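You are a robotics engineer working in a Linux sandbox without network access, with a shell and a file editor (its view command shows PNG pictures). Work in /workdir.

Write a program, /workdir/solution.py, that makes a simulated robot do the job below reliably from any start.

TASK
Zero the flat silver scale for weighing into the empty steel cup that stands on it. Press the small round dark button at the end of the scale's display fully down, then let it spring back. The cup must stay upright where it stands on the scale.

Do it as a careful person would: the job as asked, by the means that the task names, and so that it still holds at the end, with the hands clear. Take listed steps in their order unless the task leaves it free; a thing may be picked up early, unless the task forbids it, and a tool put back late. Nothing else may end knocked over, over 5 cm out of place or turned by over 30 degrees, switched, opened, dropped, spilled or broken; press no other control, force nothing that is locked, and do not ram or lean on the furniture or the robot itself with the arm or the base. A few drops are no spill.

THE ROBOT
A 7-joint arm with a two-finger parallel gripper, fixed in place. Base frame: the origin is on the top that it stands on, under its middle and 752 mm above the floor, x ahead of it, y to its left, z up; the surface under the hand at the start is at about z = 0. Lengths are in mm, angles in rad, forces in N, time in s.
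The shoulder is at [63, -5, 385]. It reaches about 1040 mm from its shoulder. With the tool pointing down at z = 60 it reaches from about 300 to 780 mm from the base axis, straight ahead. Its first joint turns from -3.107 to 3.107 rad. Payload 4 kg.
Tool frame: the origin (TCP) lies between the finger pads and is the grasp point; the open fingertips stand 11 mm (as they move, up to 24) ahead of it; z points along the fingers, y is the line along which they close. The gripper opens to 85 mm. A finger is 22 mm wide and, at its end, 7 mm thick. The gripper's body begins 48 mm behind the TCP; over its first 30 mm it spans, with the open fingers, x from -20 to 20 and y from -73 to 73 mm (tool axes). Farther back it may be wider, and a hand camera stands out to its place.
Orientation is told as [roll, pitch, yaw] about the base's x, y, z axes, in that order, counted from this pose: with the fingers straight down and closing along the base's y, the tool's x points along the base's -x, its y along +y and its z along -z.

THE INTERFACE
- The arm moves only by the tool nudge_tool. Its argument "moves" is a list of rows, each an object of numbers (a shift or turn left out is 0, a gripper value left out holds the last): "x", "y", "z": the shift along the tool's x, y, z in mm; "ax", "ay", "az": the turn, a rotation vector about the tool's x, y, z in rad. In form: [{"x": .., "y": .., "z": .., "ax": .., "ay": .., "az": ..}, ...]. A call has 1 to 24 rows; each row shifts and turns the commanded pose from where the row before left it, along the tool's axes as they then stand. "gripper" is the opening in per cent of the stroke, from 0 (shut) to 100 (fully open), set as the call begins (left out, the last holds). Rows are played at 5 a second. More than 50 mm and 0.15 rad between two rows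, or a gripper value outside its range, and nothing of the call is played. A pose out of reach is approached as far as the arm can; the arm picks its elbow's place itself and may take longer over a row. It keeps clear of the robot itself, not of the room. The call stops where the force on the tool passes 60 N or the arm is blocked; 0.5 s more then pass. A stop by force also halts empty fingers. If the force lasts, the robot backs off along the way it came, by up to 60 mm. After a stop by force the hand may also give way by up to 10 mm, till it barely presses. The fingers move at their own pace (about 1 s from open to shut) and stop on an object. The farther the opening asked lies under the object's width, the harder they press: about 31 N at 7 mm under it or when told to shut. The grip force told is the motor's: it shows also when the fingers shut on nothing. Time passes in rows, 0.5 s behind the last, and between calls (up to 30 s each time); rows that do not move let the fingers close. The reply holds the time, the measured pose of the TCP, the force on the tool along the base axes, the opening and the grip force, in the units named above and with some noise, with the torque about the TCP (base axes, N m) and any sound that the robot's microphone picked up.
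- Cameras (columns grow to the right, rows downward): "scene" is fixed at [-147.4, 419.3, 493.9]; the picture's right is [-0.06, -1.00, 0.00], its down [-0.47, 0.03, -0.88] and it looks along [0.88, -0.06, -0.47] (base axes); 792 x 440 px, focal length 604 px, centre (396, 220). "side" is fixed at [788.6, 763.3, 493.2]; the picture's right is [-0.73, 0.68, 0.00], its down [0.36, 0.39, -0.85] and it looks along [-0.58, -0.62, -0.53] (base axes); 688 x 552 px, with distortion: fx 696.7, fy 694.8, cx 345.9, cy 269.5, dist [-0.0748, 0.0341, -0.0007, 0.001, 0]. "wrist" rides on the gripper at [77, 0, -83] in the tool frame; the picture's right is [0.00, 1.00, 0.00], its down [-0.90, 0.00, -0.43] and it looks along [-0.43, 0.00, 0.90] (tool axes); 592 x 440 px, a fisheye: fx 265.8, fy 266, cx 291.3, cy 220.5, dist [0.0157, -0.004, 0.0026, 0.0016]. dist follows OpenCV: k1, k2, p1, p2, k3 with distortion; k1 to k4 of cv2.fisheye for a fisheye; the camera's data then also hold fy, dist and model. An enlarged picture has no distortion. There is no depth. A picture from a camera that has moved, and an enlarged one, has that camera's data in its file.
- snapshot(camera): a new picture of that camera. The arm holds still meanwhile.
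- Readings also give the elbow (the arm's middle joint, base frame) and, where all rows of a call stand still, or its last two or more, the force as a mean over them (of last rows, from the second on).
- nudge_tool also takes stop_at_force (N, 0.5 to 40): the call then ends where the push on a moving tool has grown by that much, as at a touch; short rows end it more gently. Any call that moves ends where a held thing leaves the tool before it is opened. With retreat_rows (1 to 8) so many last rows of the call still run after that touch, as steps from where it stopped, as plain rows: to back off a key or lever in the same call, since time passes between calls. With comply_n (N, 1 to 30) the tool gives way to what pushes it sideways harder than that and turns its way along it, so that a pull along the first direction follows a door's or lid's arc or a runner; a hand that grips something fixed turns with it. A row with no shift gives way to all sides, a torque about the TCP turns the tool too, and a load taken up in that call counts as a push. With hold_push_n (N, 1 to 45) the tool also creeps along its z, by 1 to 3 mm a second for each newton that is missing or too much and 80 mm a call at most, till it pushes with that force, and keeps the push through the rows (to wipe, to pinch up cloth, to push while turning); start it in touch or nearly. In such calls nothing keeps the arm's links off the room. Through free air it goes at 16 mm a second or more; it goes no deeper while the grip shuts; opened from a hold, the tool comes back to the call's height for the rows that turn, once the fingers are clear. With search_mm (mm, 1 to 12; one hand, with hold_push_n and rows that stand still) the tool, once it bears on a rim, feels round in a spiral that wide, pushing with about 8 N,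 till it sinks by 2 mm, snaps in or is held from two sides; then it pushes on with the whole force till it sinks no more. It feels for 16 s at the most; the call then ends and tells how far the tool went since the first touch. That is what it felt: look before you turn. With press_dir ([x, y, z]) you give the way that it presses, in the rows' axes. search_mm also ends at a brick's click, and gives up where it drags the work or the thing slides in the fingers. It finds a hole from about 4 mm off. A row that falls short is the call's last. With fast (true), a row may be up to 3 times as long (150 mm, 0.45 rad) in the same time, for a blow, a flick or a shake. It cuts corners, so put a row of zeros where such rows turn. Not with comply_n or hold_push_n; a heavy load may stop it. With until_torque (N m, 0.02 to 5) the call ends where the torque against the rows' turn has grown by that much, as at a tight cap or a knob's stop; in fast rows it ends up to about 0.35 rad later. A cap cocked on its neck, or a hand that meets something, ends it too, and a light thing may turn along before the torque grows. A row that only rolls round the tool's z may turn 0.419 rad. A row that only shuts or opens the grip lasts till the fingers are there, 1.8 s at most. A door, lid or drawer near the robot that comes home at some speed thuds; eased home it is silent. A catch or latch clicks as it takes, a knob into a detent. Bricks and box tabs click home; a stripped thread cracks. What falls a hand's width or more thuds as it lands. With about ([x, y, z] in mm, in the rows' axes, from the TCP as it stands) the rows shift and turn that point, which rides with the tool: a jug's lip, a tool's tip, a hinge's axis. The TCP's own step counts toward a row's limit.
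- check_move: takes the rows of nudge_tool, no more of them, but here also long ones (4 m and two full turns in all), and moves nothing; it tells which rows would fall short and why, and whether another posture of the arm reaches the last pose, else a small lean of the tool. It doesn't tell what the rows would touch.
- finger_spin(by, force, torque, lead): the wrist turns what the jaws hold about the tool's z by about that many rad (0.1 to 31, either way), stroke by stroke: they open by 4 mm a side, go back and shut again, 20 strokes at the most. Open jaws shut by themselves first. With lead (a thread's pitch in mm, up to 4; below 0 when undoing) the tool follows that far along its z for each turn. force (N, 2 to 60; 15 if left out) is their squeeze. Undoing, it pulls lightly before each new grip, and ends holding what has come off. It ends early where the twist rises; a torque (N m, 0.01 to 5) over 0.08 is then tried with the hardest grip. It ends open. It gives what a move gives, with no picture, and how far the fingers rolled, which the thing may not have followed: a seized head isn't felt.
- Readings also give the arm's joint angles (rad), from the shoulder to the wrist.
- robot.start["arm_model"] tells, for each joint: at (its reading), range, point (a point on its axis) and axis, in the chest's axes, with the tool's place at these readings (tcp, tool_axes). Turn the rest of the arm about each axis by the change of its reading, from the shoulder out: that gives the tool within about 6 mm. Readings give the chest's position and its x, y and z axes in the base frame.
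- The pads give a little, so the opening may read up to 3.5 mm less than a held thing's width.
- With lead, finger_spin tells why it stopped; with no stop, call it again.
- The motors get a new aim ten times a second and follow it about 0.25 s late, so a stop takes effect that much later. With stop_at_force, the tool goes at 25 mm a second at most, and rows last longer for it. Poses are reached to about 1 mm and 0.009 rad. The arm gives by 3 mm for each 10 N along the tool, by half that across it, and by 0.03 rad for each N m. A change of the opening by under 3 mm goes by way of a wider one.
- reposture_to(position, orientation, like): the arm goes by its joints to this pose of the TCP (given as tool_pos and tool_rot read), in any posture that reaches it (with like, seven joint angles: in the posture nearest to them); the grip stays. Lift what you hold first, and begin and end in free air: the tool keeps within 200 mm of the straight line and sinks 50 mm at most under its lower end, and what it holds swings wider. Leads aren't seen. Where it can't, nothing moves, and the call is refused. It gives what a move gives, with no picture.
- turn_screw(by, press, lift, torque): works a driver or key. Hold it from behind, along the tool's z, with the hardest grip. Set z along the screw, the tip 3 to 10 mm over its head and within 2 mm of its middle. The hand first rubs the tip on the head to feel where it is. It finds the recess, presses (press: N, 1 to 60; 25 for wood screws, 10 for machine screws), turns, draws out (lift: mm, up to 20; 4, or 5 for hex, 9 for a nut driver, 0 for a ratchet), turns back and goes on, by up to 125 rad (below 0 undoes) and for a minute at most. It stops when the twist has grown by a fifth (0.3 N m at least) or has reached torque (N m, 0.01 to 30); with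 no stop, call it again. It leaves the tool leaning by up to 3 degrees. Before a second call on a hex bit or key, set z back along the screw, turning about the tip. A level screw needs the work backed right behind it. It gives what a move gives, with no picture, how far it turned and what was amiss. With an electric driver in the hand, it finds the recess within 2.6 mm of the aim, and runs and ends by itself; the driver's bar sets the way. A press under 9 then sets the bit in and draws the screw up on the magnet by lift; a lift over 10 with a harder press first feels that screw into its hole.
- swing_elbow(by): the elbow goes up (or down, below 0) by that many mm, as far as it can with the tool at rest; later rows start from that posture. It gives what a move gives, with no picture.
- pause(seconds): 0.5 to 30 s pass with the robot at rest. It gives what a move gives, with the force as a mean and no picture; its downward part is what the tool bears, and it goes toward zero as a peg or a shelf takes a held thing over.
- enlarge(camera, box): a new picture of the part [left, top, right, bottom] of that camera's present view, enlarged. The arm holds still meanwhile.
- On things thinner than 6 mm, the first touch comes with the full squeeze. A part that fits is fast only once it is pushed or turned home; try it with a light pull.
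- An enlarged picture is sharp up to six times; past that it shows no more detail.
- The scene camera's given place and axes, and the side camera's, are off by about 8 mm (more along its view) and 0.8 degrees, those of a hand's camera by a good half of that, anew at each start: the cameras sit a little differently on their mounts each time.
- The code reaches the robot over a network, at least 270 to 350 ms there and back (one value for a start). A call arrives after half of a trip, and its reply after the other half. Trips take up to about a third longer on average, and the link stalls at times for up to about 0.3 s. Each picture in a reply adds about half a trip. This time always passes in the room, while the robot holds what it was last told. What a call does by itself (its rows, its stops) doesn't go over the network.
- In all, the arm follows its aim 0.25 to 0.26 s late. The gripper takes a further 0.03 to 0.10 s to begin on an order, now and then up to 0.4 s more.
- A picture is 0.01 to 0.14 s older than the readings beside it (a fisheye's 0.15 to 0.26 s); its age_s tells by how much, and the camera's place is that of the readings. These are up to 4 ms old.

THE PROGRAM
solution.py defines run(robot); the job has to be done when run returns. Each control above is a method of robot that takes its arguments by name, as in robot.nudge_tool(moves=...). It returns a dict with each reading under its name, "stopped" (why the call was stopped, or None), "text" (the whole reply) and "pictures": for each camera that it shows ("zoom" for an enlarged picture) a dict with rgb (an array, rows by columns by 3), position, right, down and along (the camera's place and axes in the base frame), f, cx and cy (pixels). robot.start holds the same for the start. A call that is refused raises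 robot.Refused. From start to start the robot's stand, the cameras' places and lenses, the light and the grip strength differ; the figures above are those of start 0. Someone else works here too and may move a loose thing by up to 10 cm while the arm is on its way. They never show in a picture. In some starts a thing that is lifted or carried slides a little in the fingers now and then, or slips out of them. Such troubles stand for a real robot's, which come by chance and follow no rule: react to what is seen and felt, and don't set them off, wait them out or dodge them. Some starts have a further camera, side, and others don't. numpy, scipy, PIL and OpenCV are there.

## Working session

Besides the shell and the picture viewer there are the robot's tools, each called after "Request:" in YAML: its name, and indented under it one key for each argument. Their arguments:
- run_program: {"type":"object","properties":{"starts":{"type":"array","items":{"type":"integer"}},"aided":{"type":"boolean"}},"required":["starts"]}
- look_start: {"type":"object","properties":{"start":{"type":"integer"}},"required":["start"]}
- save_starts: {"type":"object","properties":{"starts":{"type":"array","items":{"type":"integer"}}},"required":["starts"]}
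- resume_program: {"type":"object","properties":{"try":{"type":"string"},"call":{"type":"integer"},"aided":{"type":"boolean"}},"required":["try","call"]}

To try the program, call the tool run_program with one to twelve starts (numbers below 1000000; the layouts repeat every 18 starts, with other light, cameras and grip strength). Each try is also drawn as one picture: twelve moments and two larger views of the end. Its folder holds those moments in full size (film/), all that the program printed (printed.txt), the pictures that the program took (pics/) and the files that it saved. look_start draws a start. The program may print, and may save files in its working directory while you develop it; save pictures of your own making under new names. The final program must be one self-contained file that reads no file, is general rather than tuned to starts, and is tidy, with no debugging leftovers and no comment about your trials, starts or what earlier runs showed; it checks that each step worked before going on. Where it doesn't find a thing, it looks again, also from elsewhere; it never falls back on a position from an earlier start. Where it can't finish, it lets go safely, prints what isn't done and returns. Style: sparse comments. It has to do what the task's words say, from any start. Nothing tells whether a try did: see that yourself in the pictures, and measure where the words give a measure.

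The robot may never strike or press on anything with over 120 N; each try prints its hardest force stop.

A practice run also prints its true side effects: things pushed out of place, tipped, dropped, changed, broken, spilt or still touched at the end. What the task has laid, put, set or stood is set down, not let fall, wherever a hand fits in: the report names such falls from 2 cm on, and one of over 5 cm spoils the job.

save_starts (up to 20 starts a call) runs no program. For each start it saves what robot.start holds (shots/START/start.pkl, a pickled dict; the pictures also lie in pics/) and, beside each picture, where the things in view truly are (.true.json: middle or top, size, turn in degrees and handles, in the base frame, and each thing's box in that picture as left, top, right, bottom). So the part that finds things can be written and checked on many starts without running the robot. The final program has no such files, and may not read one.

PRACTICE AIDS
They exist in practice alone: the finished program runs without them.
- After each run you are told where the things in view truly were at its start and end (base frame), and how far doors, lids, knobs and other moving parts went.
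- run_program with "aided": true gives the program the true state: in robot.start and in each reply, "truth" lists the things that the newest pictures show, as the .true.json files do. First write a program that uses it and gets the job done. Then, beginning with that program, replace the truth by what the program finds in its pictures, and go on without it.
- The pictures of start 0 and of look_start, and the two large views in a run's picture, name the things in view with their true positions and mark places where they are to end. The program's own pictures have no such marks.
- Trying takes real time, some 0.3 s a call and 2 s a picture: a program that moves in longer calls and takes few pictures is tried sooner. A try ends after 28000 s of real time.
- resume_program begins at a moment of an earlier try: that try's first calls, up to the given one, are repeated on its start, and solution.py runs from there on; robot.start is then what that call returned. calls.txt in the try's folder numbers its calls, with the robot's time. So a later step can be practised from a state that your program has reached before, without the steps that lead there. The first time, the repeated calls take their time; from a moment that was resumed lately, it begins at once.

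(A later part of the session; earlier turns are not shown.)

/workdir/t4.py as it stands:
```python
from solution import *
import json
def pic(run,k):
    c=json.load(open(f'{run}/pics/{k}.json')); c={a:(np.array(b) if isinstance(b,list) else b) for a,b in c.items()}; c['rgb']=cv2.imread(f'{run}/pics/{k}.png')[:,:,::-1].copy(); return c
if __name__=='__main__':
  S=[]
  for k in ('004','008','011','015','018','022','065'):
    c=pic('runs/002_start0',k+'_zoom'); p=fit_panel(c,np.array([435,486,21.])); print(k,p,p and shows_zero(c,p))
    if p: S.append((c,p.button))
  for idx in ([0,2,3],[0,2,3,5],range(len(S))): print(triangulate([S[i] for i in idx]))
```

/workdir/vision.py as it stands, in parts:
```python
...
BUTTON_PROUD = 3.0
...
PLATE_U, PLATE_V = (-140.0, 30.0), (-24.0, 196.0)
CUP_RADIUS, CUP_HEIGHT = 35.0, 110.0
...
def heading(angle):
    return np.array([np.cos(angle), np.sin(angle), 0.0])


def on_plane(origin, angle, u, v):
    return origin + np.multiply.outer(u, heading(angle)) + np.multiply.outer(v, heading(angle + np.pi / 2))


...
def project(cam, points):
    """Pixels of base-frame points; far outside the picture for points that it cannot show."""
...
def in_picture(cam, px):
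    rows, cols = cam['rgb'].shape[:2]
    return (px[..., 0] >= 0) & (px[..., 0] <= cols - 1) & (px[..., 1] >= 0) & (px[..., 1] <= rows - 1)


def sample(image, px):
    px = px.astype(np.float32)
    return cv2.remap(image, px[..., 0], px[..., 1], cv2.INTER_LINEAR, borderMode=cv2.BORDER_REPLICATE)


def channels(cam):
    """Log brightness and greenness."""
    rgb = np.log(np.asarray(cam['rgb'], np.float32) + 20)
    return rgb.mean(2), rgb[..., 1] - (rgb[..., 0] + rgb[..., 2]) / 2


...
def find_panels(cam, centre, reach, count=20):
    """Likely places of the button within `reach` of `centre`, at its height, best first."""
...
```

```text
tri [ 35.37988073 652.01541349  26.6058114 ] [-0.18663059 -1.16928485 -0.28141217  0.00197567  0.00164851  0.00127578] 0.04999949733744532
   nudge 33.7 [35.8, 652.0, 64.5] [0.005, 0.0, -0.309] [0.4, 1.5, 0.1] None None [1.353, 1.285, -0.703, 0.962, 0.764, 1.112, 0.846]
   nudge 39.1 [35.1, 651.9, 42.9] [0.005, 0.002, -0.311] [0.2, 0.3, 1.4] stopped in row 23: the force on the tool changed by as much as was asked; the commanded pose now lies on the row's line, as far along as the tool got click [1.349, 1.323, -0.717, 0.956, 0.801, 1.091, 0.833]
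t: 40.5
tool_pos: [35.1, 651.9, 42.9]
tool_rot: [0.005, 0.002, -0.311]
contact_force: [-0.4, -0.3, 2.3]
mean force: [0.13, -0.25, 1.74]
torque: [-0.03, -0.01, -0.03]
width: 0.1
finger_force: 15.4
joint angles: [1.349, 1.323, -0.717, 0.956, 0.801, 1.091, 0.833]
elbow: [154.5, 398.7, 495.4]
chest position: [0.1, 0.1, 384.9]
chest axes: [[1.0, 0.0, 0.0], [0.0, 1.0, 0.0], [0.0, 0.0, 1.0]]
   nudge 42.0 [36.1, 651.5, 54.7] [0.005, 0.002, -0.311] [-0.8, 0.7, -0.2] None None [1.346, 1.304, -0.721, 0.963, 0.794, 1.105, 0.836]
   nudge 44.0 [34.8, 652.1, 216.6] [0.002, 0.0, -0.309] [-0.4, -0.5, 0.4] None None [1.356, 1.098, -0.771, 0.857, 0.684, 1.384, 0.911]
   nudge 46.2 [35.1, 652.0, 216.6] [0.0, 0.0, -0.309] [0.2, -0.2, -0.3] None None [1.356, 1.1, -0.771, 0.855, 0.684, 1.386, 0.911]
seen Panel(button=array([ 38.28149458, 650.70456869,  21.        ]), angle=np.float64(3.916990816987241), key=np.float64(0.8368509214619994), display=np.float64(0.7879779577399044)) True

start 15: the program ran to its end; ended at 46 s after 23 calls; force stops 0; side effects: none; picture: runs/006_start15/film.png
truly, at the start (base frame, mm): bench scale tare button middle [35.0, 651.0, 19.0], slid to -0.0 (shut 0.0, open 2.0); plain steel cup middle [147.0, 617.0, 73.0], turned 135.0 degrees; monitor power button middle [-290.0, 298.0, 58.0], slid to -0.0 (shut 0.0, open 2.0); camera monitor middle [-310.0, 204.0, 106.0], turned 103.0 degrees; vise screw middle [51.0, 380.0, 69.0], turned to 0.0 degrees (shut 0.0, open 360.0); clear spatter guard middle [113.0, 422.0, 35.0], turned 129.0 degrees; vise jaw middle [177.0, 254.0, 70.0], slid to 0.0 (shut -70.0, open 36.0)
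truly, at the end (base frame, mm): bench scale tare button middle [35.0, 651.0, 19.0], slid to -0.0 (shut 0.0, open 2.0); plain steel cup middle [147.0, 617.0, 73.0], turned 135.0 degrees; bench scale middle [134.0, 629.0, 9.0], turned -135.0 degrees; clear spatter guard middle [113.0, 422.0, 35.0], turned 129.0 degrees; vise screw middle [51.0, 380.0, 69.0], turned to 0.0 degrees (shut 0.0, open 360.0); vise jaw middle [177.0, 254.0, 70.0], slid to 0.0 (shut -70.0, open 36.0)
truly, parts that move: bench scale tare button slides from 0 (shut) to 2 (open) mm: -0 at the start, -0 to 1.4 on the way, -0 at the end; monitor power button slides from 0 (shut) to 2 (open) mm: -0 at the start, -0 to -0 on the way, -0 at the end; vise screw turns from 0 (shut) to 360 (open) degrees: 0 at the start, 0 to 0 on the way, 0 at the end; vise jaw slides from -70 (shut) to 36 (open) mm: 0 at the start, 0 to 0 on the way, 0 at the end
910382)) False
   nudge 19.8 [37.0, 641.9, 211.0] [0.002, -0.001, 0.195] [-0.4, 0.9, 0.0] None None [1.367, 1.051, -0.66, 0.93, 0.583, 1.312, 1.438]
seen Panel(button=array([ 39.38903087, 645.11171931,  21.        ]), angle=np.float64(3.916990816987241), key=np.float64(0.8617191860593841), display=np.float64(0.8038331546881983)) False
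tri [ 34.53786195 651.04936982  18.67336573] [ 5.03707398e+00 -2.73669080e+00 -1.38502248e+00  4.14155239e-03
  5.85837322e-03  1.10513104e-03] 0.023332802866399105
   nudge 23.1 [33.2, 650.7, 209.2] [0.0, 0.0, -0.307] [0.2, 0.4, 0.2] None None [1.415, 1.056, -0.557, 0.874, 0.496, 1.318, 0.986]
   nudge 29.4 [35.6, 651.4, 86.5] [-0.002, 0.0, -0.309] [0.1, -0.2, 0.5] None None [1.407, 1.211, -0.532, 0.956, 0.562, 1.1, 0.942]
seen Panel(button=array([ 36.81070689, 643.81614561,  18.67336573]), angle=np.float64(3.916990816987241), key=np.float64(0.7588104323339615), display=np.float64(0.6898317676641046))
tri [ 34.55771282 650.95695064  20.43019543] [ 4.85037312e+00 -2.22292674e+00 -1.20400247e+00  4.45511891e-03
  6.70034561e-03  3.44905366e-04] 0.10247467862677159
   nudge 33.0 [34.1, 651.7, 57.5] [-0.002, 0.0, -0.307] [-0.1, -0.5, 0.2] None None [1.415, 1.255, -0.52, 0.951, 0.572, 1.059, 0.935]
   nudge 37.5 [34.8, 651.9, 42.8] [-0.002, 0.0, -0.307] [-1.0, -1.2, 1.9] stopped in row 18: the force on the tool changed by as much as was asked; the commanded pose now lies on the row's line, as far along as the tool got click [1.417, 1.278, -0.513, 0.948, 0.578, 1.038, 0.935]
t: 38.9
tool_pos: [34.8, 652.0, 42.8]
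tool_rot: [-0.002, 0.0, -0.307]
contact_force: [0.1, -0.8, 1.8]
mean force: [-0.06, -0.25, 1.97]
torque: [-0.01, -0.01, -0.04]
width: 0.2
finger_force: 32.8
joint angles: [1.417, 1.278, -0.513, 0.948, 0.578, 1.038, 0.935]
elbow: [129.6, 396.0, 508.3]
chest position: [-0.1, -0.1, 384.7]
chest axes: [[1.0, 0.0, 0.0], [0.0, 1.0, 0.0], [0.0, 0.0, 1.0]]
   nudge 40.4 [34.6, 652.1, 54.3] [-0.002, 0.0, -0.309] [0.5, 1.3, 0.4] None None [1.415, 1.26, -0.517, 0.951, 0.572, 1.052, 0.937]
   nudge 42.2 [33.6, 649.7, 211.4] [0.009, 0.0, -0.307] [0.5, -0.5, -0.6] None None [1.408, 1.045, -0.565, 0.897, 0.504, 1.302, 0.976]
   nudge 44.2 [33.5, 649.9, 210.9] [0.009, 0.0, -0.307] [-0.5, 0.5, 0.4] None None [1.41, 1.045, -0.564, 0.895, 0.504, 1.304, 0.976]
seen Panel(button=array([ 35.87964529, 643.46887116,  21.        ]), angle=np.float64(3.916990816987241), key=np.float64(0.84947972712971), display=np.float64(0.8099971207844969)) True

start 24: the program ran to its end; ended at 43 s after 23 calls; force stops 0; side effects: none; picture: runs/006_start24/film.png
truly, at the start (base frame, mm): bench scale tare button middle [435.0, 486.0, 19.0], slid to -0.0 (shut 0.0, open 2.0); plain steel cup middle [490.0, 382.0, 73.0], turned 90.0 degrees; steel mug middle [264.0, 39.0, 104.0], turned -90.0 degrees; vise jaw middle [255.0, 105.0, 70.0], slid to 0.0 (shut -70.0, open 36.0); machine vise middle [255.0, 99.0, 46.0], turned 90.0 degrees; probe switch middle [360.0, -120.0, 37.0], turned to 0.0 degrees (shut 0.0, open 60.0); clear spatter guard middle [328.0, 269.0, 35.0], turned 84.0 degrees; vise screw middle [255.0, 283.0, 69.0], turned to 0.0 degrees (shut 0.0, open 360.0); laser height probe middle [305.0, -120.0, 15.0], turned -180.0 degrees; bench scale middle [490.0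, 400.0, 9.0], turned -180.0 degrees; pendant stop button middle [240.0, -271.0, 84.0], slid to 0.0 (shut 0.0, open 6.0)
truly, at the end (base frame, mm): bench scale tare button middle [435.0, 486.0, 19.0], slid to -0.0 (shut 0.0, open 2.0); plain steel cup middle [490.0, 382.0, 73.0], turned 90.0 degrees; bench scale middle [490.0, 400.0, 9.0], turned -180.0 degrees; clear spatter guard middle [328.0, 269.0, 35.0], turned 84.0 degrees; vise screw middle [255.0, 283.0, 69.0], turned to 0.0 degrees (shut 0.0, open 360.0); vise jaw middle [255.0, 105.0, 70.0], slid to 0.0 (shut -70.0, open 36.0)
truly, parts that move: bench scale tare button slides from 0 (shut) to 2 (open) mm: -0 at the start, -0 to 1.6 on the way, -0 at the end; vise jaw slides from -70 (shut) to 36 (open) mm: 0 at the start, 0 to 0 on the way, 0 at the end; probe switch turns from 0 (shut) to 60 (open) degrees: 0 at the start, 0 to 0 on the way, 0 at the end; vise screw turns from 0 (shut) to 360 (open) degrees: 0 at the start, 0 to 0 on the way, 0 at the end; pendant stop button slides from 0 (shut) to 6 (open) mm: 0 at the start, 0 to 0 on the way, 0 at the end
18.9 [431.0, 490.0, 208.5] [0.003, 0.0, -0.588] [-0.2, 0.4, -0.5] None None [0.635, 0.997, -0.682, 1.089, 0.595, 1.236, 1.286]
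seen Panel(button=array([430.33794958, 488.58840104,  21.        ]), angle=np.float64(3.1315926535897933), key=np.float64(0.8557733496596343), display=np.float64(0.7873034638259698)) False
tri [436.44669756 486.74167363   9.11747918] [ 2.70800695e+00  2.10745726e+00  7.77120431e-01 -1.17516727e-03
 -2.35411636e-03 -2.32648557e-03] 0.06294429369736315
   nudge 22.3 [437.2, 486.3, 200.3] [-0.004, -0.002, -1.094] [-0.7, -0.8, 0.3] None None [0.668, 0.984, -0.567, 1.082, 0.499, 1.206, 0.846]
   nudge 28.6 [436.8, 488.3, 78.1] [0.003, -0.005, -1.093] [-0.1, -0.3, -0.4] None None [0.682, 1.15, -0.524, 1.152, 0.588, 0.983, 0.782]
seen Panel(button=array([433.20315045, 487.74858181,   9.11747918]), angle=np.float64(3.1315926535897933), key=np.float64(0.7241803169988186), display=np.float64(0.5982004502769567))
tri [436.42872605 486.73211054  10.0266188 ] [ 2.78196640e+00  2.41349490e+00  8.82438008e-01 -8.64860067e-04
 -2.56110615e-03 -2.44758305e-03] 0.04127884584153125
   nudge 32.2 [436.4, 486.4, 47.3] [-0.002, 0.007, -1.092] [-0.4, 0.5, 0.7] None None [0.679, 1.197, -0.511, 1.157, 0.597, 0.929, 0.784]
   nudge 34.9 [436.9, 486.8, 42.6] [-0.001, 0.005, -1.093] [0.6, -0.1, 2.2] stopped in row 9: the force on the tool changed by as much as was asked; the commanded pose now lies on the row's line, as far along as the tool got click [0.681, 1.204, -0.508, 1.154, 0.599, 0.923, 0.782]
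t: 36.3
tool_pos: [436.2, 486.1, 42.7]
tool_rot: [0.0, 0.007, -1.091]
contact_force: [0.4, 1.7, 1.8]
mean force: [0.69, 0.61, 1.95]
torque: [0.03, -0.05, -0.04]
width: 0.0
finger_force: 10.1
joint angles: [0.679, 1.203, -0.508, 1.161, 0.599, 0.918, 0.78]
elbow: [368.1, 238.0, 539.5]
chest position: [0.0, -0.0, 384.7]
chest axes: [[1.0, 0.0, 0.0], [0.0, 1.0, 0.0], [0.0, 0.0, 1.0]]
   nudge 37.7 [435.5, 486.3, 53.8] [0.0, 0.007, -1.093] [-1.0, 0.0, -0.4] None None [0.677, 1.183, -0.513, 1.164, 0.593, 0.934, 0.782]
   nudge 39.5 [434.8, 488.2, 201.9] [0.0, 0.0, -1.093] [0.1, -0.3, -0.1] None None [0.668, 0.981, -0.574, 1.089, 0.504, 1.203, 0.838]
   nudge 41.6 [434.7, 488.2, 201.3] [-0.002, 0.0, -1.093] [0.8, -0.4, -0.1] None None [0.67, 0.983, -0.572, 1.087, 0.504, 1.203, 0.838]
seen Panel(button=array([431.98418136, 491.05310488,  21.        ]), angle=np.float64(3.1315926535897933), key=np.float64(0.8425374192845183), display=np.float64(0.7855026165481693)) True

start 26: the program ran to its end; ended at 45 s after 23 calls; force stops 0; side effects: none; picture: runs/006_start26/film.png
truly, at the start (base frame, mm): bench scale tare button middle [35.0, 651.0, 19.0], slid to -0.0 (shut 0.0, open 2.0); plain steel cup middle [147.0, 617.0, 73.0], turned 135.0 degrees; camera monitor middle [-310.0, 204.0, 106.0], turned 103.0 degrees; vise screw middle [51.0, 380.0, 69.0], turned to 0.0 degrees (shut 0.0, open 360.0)
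truly, at the end (base frame, mm): bench scale tare button middle [35.0, 651.0, 19.0], slid to -0.0 (shut 0.0, open 2.0); plain steel cup middle [147.0, 617.0, 73.0], turned 135.0 degrees; bench scale middle [134.0, 629.0, 9.0], turned -135.0 degrees; clear spatter guard middle [113.0, 422.0, 35.0], turned 129.0 degrees; vise screw middle [51.0, 380.0, 69.0], turned to 0.0 degrees (shut 0.0, open 360.0); vise jaw middle [177.0, 254.0, 70.0], slid to 0.0 (shut -70.0, open 36.0)
truly, parts that move: bench scale tare button slides from 0 (shut) to 2 (open) mm: -0 at the start, -0 to 1.4 on the way, -0 at the end; vise screw turns from 0 (shut) to 360 (open) degrees: 0 at the start, 0 to 0 on the way, 0 at the end; vise jaw slides from -70 (shut) to 36 (open) mm: 0 at the start, 0 to 0 on the way, 0 at the end
28)) False
   nudge 19.0 [40.8, 652.8, 211.3] [-0.003, -0.002, 0.204] [0.8, 0.1, 0.3] None None [1.337, 1.124, -0.831, 0.85, 0.745, 1.401, 1.41]
seen Panel(button=array([ 40.41947411, 655.65510873,  21.        ]), angle=np.float64(3.926990816987241), key=np.float64(0.8376087444787501), display=np.float64(0.7577292796240531)) False
tri [ 33.943834   652.34782604  25.53154539] [-2.33111927e+00 -4.35342714e+00 -2.00725720e+00  3.11349282e-03
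  1.39576106e-03  1.60807615e-03] 0.03985878938964727
   nudge 22.2 [34.6, 652.1, 215.3] [-0.003, -0.003, -0.302] [0.3, 0.5, -0.1] None None [1.368, 1.096, -0.738, 0.846, 0.656, 1.384, 0.93]
   nudge 28.3 [33.8, 652.4, 95.3] [0.002, 0.0, -0.299] [-0.2, -0.3, -0.3] None None [1.367, 1.232, -0.677, 0.949, 0.705, 1.152, 0.885]
seen Panel(button=array([ 38.75043298, 653.3202089 ,  25.53154539]), angle=np.float64(3.926990816987241), key=np.float64(0.759002130294028), display=np.float64(0.7001128097750079))
tri [ 33.90073013 652.47483931  22.64602181] [-1.90028028e+00 -4.47826597e+00 -1.72948819e+00  5.50912757e-03
 -1.02784227e-03  5.80763516e-03] 0.14173339444330438
   nudge 32.3 [32.9, 652.5, 59.9] [0.002, 0.0, -0.299] [-0.4, -0.8, -0.6] None None [1.365, 1.292, -0.686, 0.949, 0.747, 1.11, 0.866]
   nudge 37.0 [32.2, 653.4, 42.7] [0.002, 0.0, -0.299] [-0.1, 0.4, 2.5] stopped in row 19: the force on the tool changed by as much as was asked; the commanded pose now lies on the row's line, as far along as the tool got click [1.37, 1.318, -0.674, 0.942, 0.752, 1.087, 0.866]
t: 38.4
tool_pos: [32.2, 653.4, 42.7]
tool_rot: [0.002, 0.0, -0.299]
contact_force: [-0.6, 0.7, 2.6]
mean force: [-0.05, -0.32, 2.12]
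torque: [-0.02, -0.02, -0.03]
width: 0.3
finger_force: 15.7
joint angles: [1.37, 1.318, -0.674, 0.942, 0.752, 1.087, 0.866]
elbow: [145.7, 396.2, 493.7]
chest position: [-0.2, -0.1, 384.9]
chest axes: [[1.0, 0.0, 0.0], [0.0, 1.0, 0.0], [0.0, 0.0, 1.0]]
   nudge 39.8 [32.7, 652.1, 53.9] [0.004, 0.0, -0.299] [0.7, 0.2, -0.7] None None [1.367, 1.297, -0.677, 0.951, 0.747, 1.098, 0.866]
   nudge 41.6 [36.0, 652.7, 212.2] [-0.005, 0.007, -0.299] [0.3, 0.7, 0.7] None None [1.363, 1.098, -0.731, 0.853, 0.644, 1.37, 0.942]
   nudge 43.7 [36.1, 652.6, 211.3] [-0.005, 0.005, -0.298] [0.1, -0.3, -0.2] None None [1.363, 1.1, -0.731, 0.852, 0.644, 1.37, 0.942]
seen Panel(button=array([ 41.09436448, 652.04133591,  21.        ]), angle=np.float64(3.926990816987241), key=np.float64(0.824779666375595), display=np.float64(0.78786636915454)) True
```

```bash
cd /workdir; ls runs/006_start1/pics | grep png | tr '\n' ' '; python3 - <<'E'
import cv2,numpy as np,glob
ims=[]
for s in [1,3,5,6,7,9,11,13,14,15,24,26]:
    f=sorted(glob.glob(f'runs/006_start{s}/pics/*wrist.png'))
    for k in (1,-1):
        im=cv2.imread(f[k])[110:400,170:430]; im=cv2.resize(im,None,fx=1.15,fy=1.15,interpolation=cv2.INTER_CUBIC); cv2.putText(im,str(s),(5,20),0,0.6,(0,255,255),2); ims.append(im)
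cv2.imwrite('v/m.png',np.vstack([np.hstack(ims[i:i+6]) for i in range(0,24,6)]))
E
```

```text
000_scene.png 000_side.png 000_wrist.png 004_wrist.png 005_zoom.png 008_wrist.png 009_zoom.png 012_wrist.png 013_zoom.png 015_wrist.png 018_wrist.png 019_zoom.png 028_wrist.png 029_zoom.png 
```

View /workdir/v/m.png

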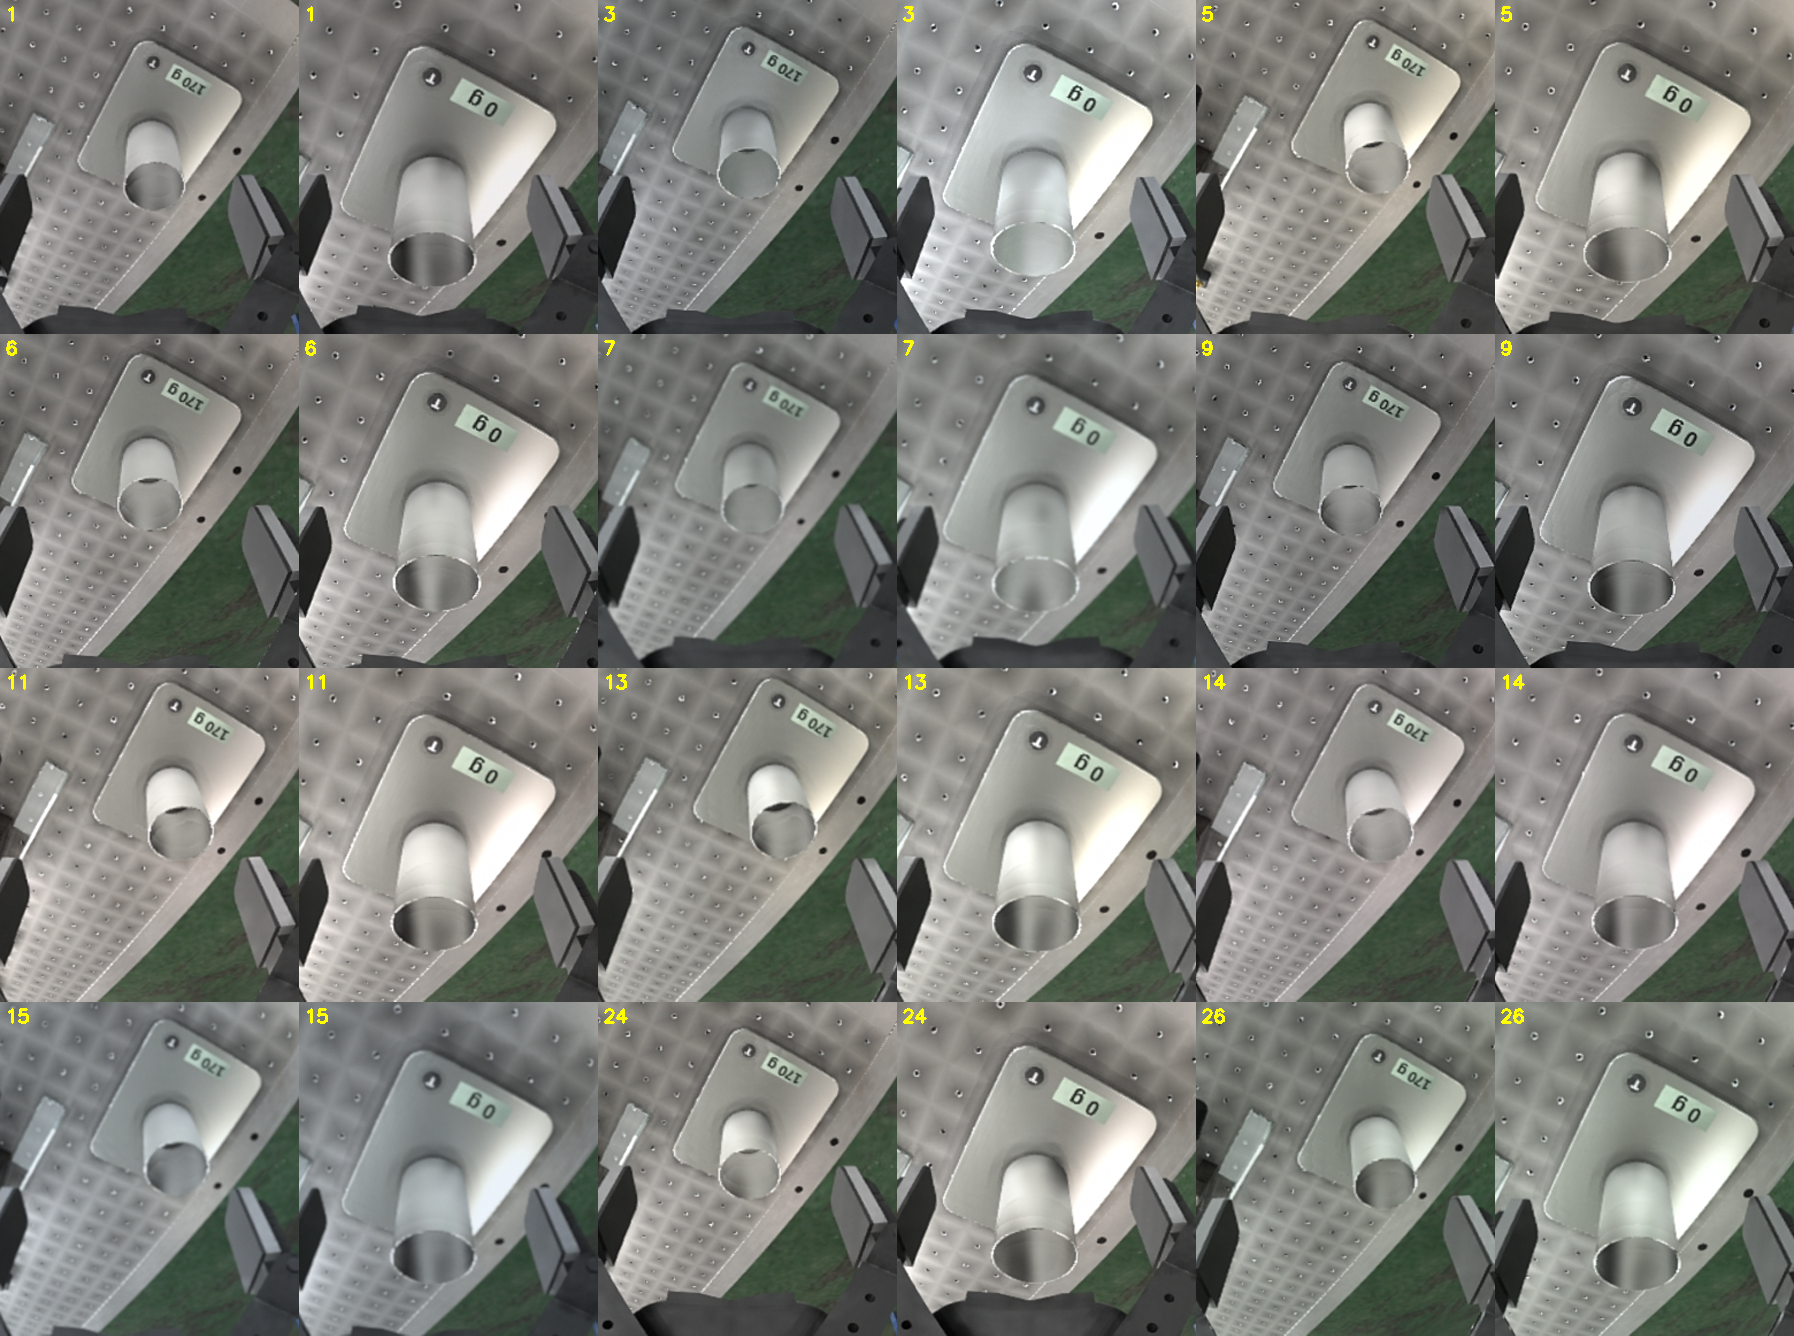

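```bash
cd /workdir; cat > cup.py <<'E'


def find_cup(cam, panel):
    """The upright cup's place on the plate, relative to the button, and how well its rim and foot fit."""
    light = cv2.GaussianBlur(channels(cam)[0], (0, 0), 0.8)
    gx, gy = np.gradient(light, axis=(1, 0))
    xx, xy, yy = (cv2.GaussianBlur(g, (0, 0), 1.2) for g in (gx * gx, gx * gy, gy * gy))
    edges = np.dstack([xx - yy, 2 * xy]) / (xx + yy + 0.012 ** 2)[..., None]
    u, v = np.meshgrid(np.arange(PLATE_U[0] + 15, PLATE_U[1] - 15, 1.5), np.arange(15, PLATE_V[1] - 15, 1.5))
    feet = on_plane(panel.button - [0, 0, BUTTON_PROUD], panel.angle, u, v)
    view = cam['position'] - feet.mean((0, 1))

    def outline(height, angles):
        total = 0
        for a in angles:
            points = feet + CUP_RADIUS * heading(a) + [0, 0, height]
            px = project(cam, points)
            dx, dy = np.moveaxis(project(cam, points + heading(a + np.pi / 2)) - px, -1, 0)
            across = 2 * np.arctan2(dx, -dy)
            seen = sample(edges, px)
            total += (seen[..., 0] * np.cos(across) + seen[..., 1] * np.sin(across)) * in_picture(cam, px)
        return total / len(angles)

    rim = outline(CUP_HEIGHT, np.linspace(0, 2 * np.pi, 40, endpoint=False))
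    foot = outline(0, np.arctan2(view[1], view[0]) + np.linspace(-1.3, 1.3, 16))
    fit = 0.65 * rim + 0.35 * ndimage.maximum_filter(foot, 7)
    best = np.unravel_index(np.argmax(fit), fit.shape)
    other = fit[np.hypot(u - u[best], v - v[best]) > 15].max()
    return np.array([u[best], v[best]]), fit[best], other
E
cat vision.py cup.py > /tmp/vc.py; cat > t5.py <<'E'
import sys,glob,os,time; sys.path.insert(0,'/tmp')
from vc import *
from t4 import pic, fit_panel
for s in [1,3,5,6,7,9,11,13,14,15,24,26]:
    run=f'runs/006_start{s}'; out=f'{s:3d}'
    for f in sorted(glob.glob(run+'/pics/*wrist.png'))[1:]:
        c=pic(run,os.path.basename(f)[:-4])
        if c['position'][2]<200: continue
        p=find_panels(c,np.r_[c['position'][:2],21],200)[0]
        t=time.time(); uv,a,b=find_cup(c,p)
        out+=f' | {p.key:.2f} {p.display:.2f} {uv[0]:4.0f} {uv[1]:4.0f} {a:.2f} {b:.2f}'
    print(out,round(time.time()-t,2))
E
python3 t5.py
```

```text
  1 | 0.89 0.81  -53  104 0.87 0.46 | 0.86 0.81  -56  102 0.66 0.44 | 0.87 0.85  -52  102 0.82 0.41 | 0.88 0.84  -52  102 0.83 0.41 | 0.89 0.83  -52  100 0.79 0.42 0.16
  3 | 0.89 0.84  -53  104 0.77 0.42 | 0.89 0.79  -54  100 0.59 0.43 | 0.92 0.82  -56  105 0.62 0.36 | 0.89 0.80  -53  102 0.76 0.41 | 0.88 0.84  -53  100 0.74 0.42 0.12
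  5 | 0.90 0.84  -53  105 0.80 0.46 | 0.92 0.79  -56  102 0.59 0.36 | 0.87 0.84  -54  105 0.82 0.36 | 0.88 0.80  -53  104 0.77 0.37 | 0.86 0.84  -53  104 0.81 0.39 0.16
  6 | 0.89 0.84  -54  105 0.83 0.44 | 0.88 0.82  -54  106 0.69 0.39 | 0.88 0.85  -56  105 0.76 0.37 | 0.90 0.84  -54  106 0.83 0.38 | 0.87 0.84  -54  105 0.83 0.38 0.15
  7 | 0.83 0.80  -53  104 0.76 0.40 | 0.83 0.83  -56   99 0.51 0.45 | 0.85 0.83  -58   96 0.57 0.40 | 0.85 0.84  -53   99 0.65 0.43 | 0.85 0.82  -53   98 0.62 0.44 0.19
  9 | 0.93 0.83  -54  104 0.73 0.46 | 0.90 0.82  -53  102 0.67 0.41 | 0.90 0.84  -52  102 0.66 0.41 | 0.88 0.82  -53  102 0.82 0.45 | 0.91 0.83  -53  100 0.81 0.45 0.15
 11 | 0.85 0.85  -56  105 0.85 0.48 | 0.87 0.84  -56  106 0.69 0.45 | 0.84 0.85  -58  106 0.84 0.40 | 0.83 0.84  -56  106 0.84 0.43 | 0.84 0.85  -58  106 0.82 0.46 0.15
 13 | 0.86 0.81  -54  108 0.85 0.48 | 0.86 0.79  -54  112 0.84 0.38 | 0.83 0.81  -58  111 0.75 0.44 | 0.83 0.78  -56  111 0.86 0.32 | 0.86 0.81  -56  112 0.86 0.33 0.15
 14 | 0.88 0.83  -56  106 0.85 0.47 | 0.86 0.81  -54  111 0.73 0.40 | 0.88 0.83  -58  110 0.74 0.38 | 0.87 0.83  -56  110 0.84 0.35 | 0.83 0.83  -58  110 0.83 0.36 0.2
 15 | 0.82 0.82  -53  105 0.81 0.53 | 0.84 0.79  -58  104 0.65 0.36 | 0.84 0.84  -54  105 0.85 0.41 | 0.86 0.83  -53  104 0.78 0.40 | 0.81 0.84  -53  104 0.77 0.41 0.19
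 24 | 0.91 0.85  -52  102 0.77 0.40 | 0.86 0.80  -54   98 0.60 0.41 | 0.91 0.83  -56   96 0.68 0.47 | 0.89 0.80  -52   96 0.70 0.45 | 0.90 0.82  -50   98 0.72 0.44 0.17
 26 | 0.86 0.82  -58  108 0.87 0.40 | 0.89 0.82  -56  108 0.80 0.39 | 0.85 0.82  -59  106 0.71 0.39 | 0.88 0.82  -58  108 0.85 0.41 | 0.87 0.83  -58  108 0.84 0.42 0.17
```

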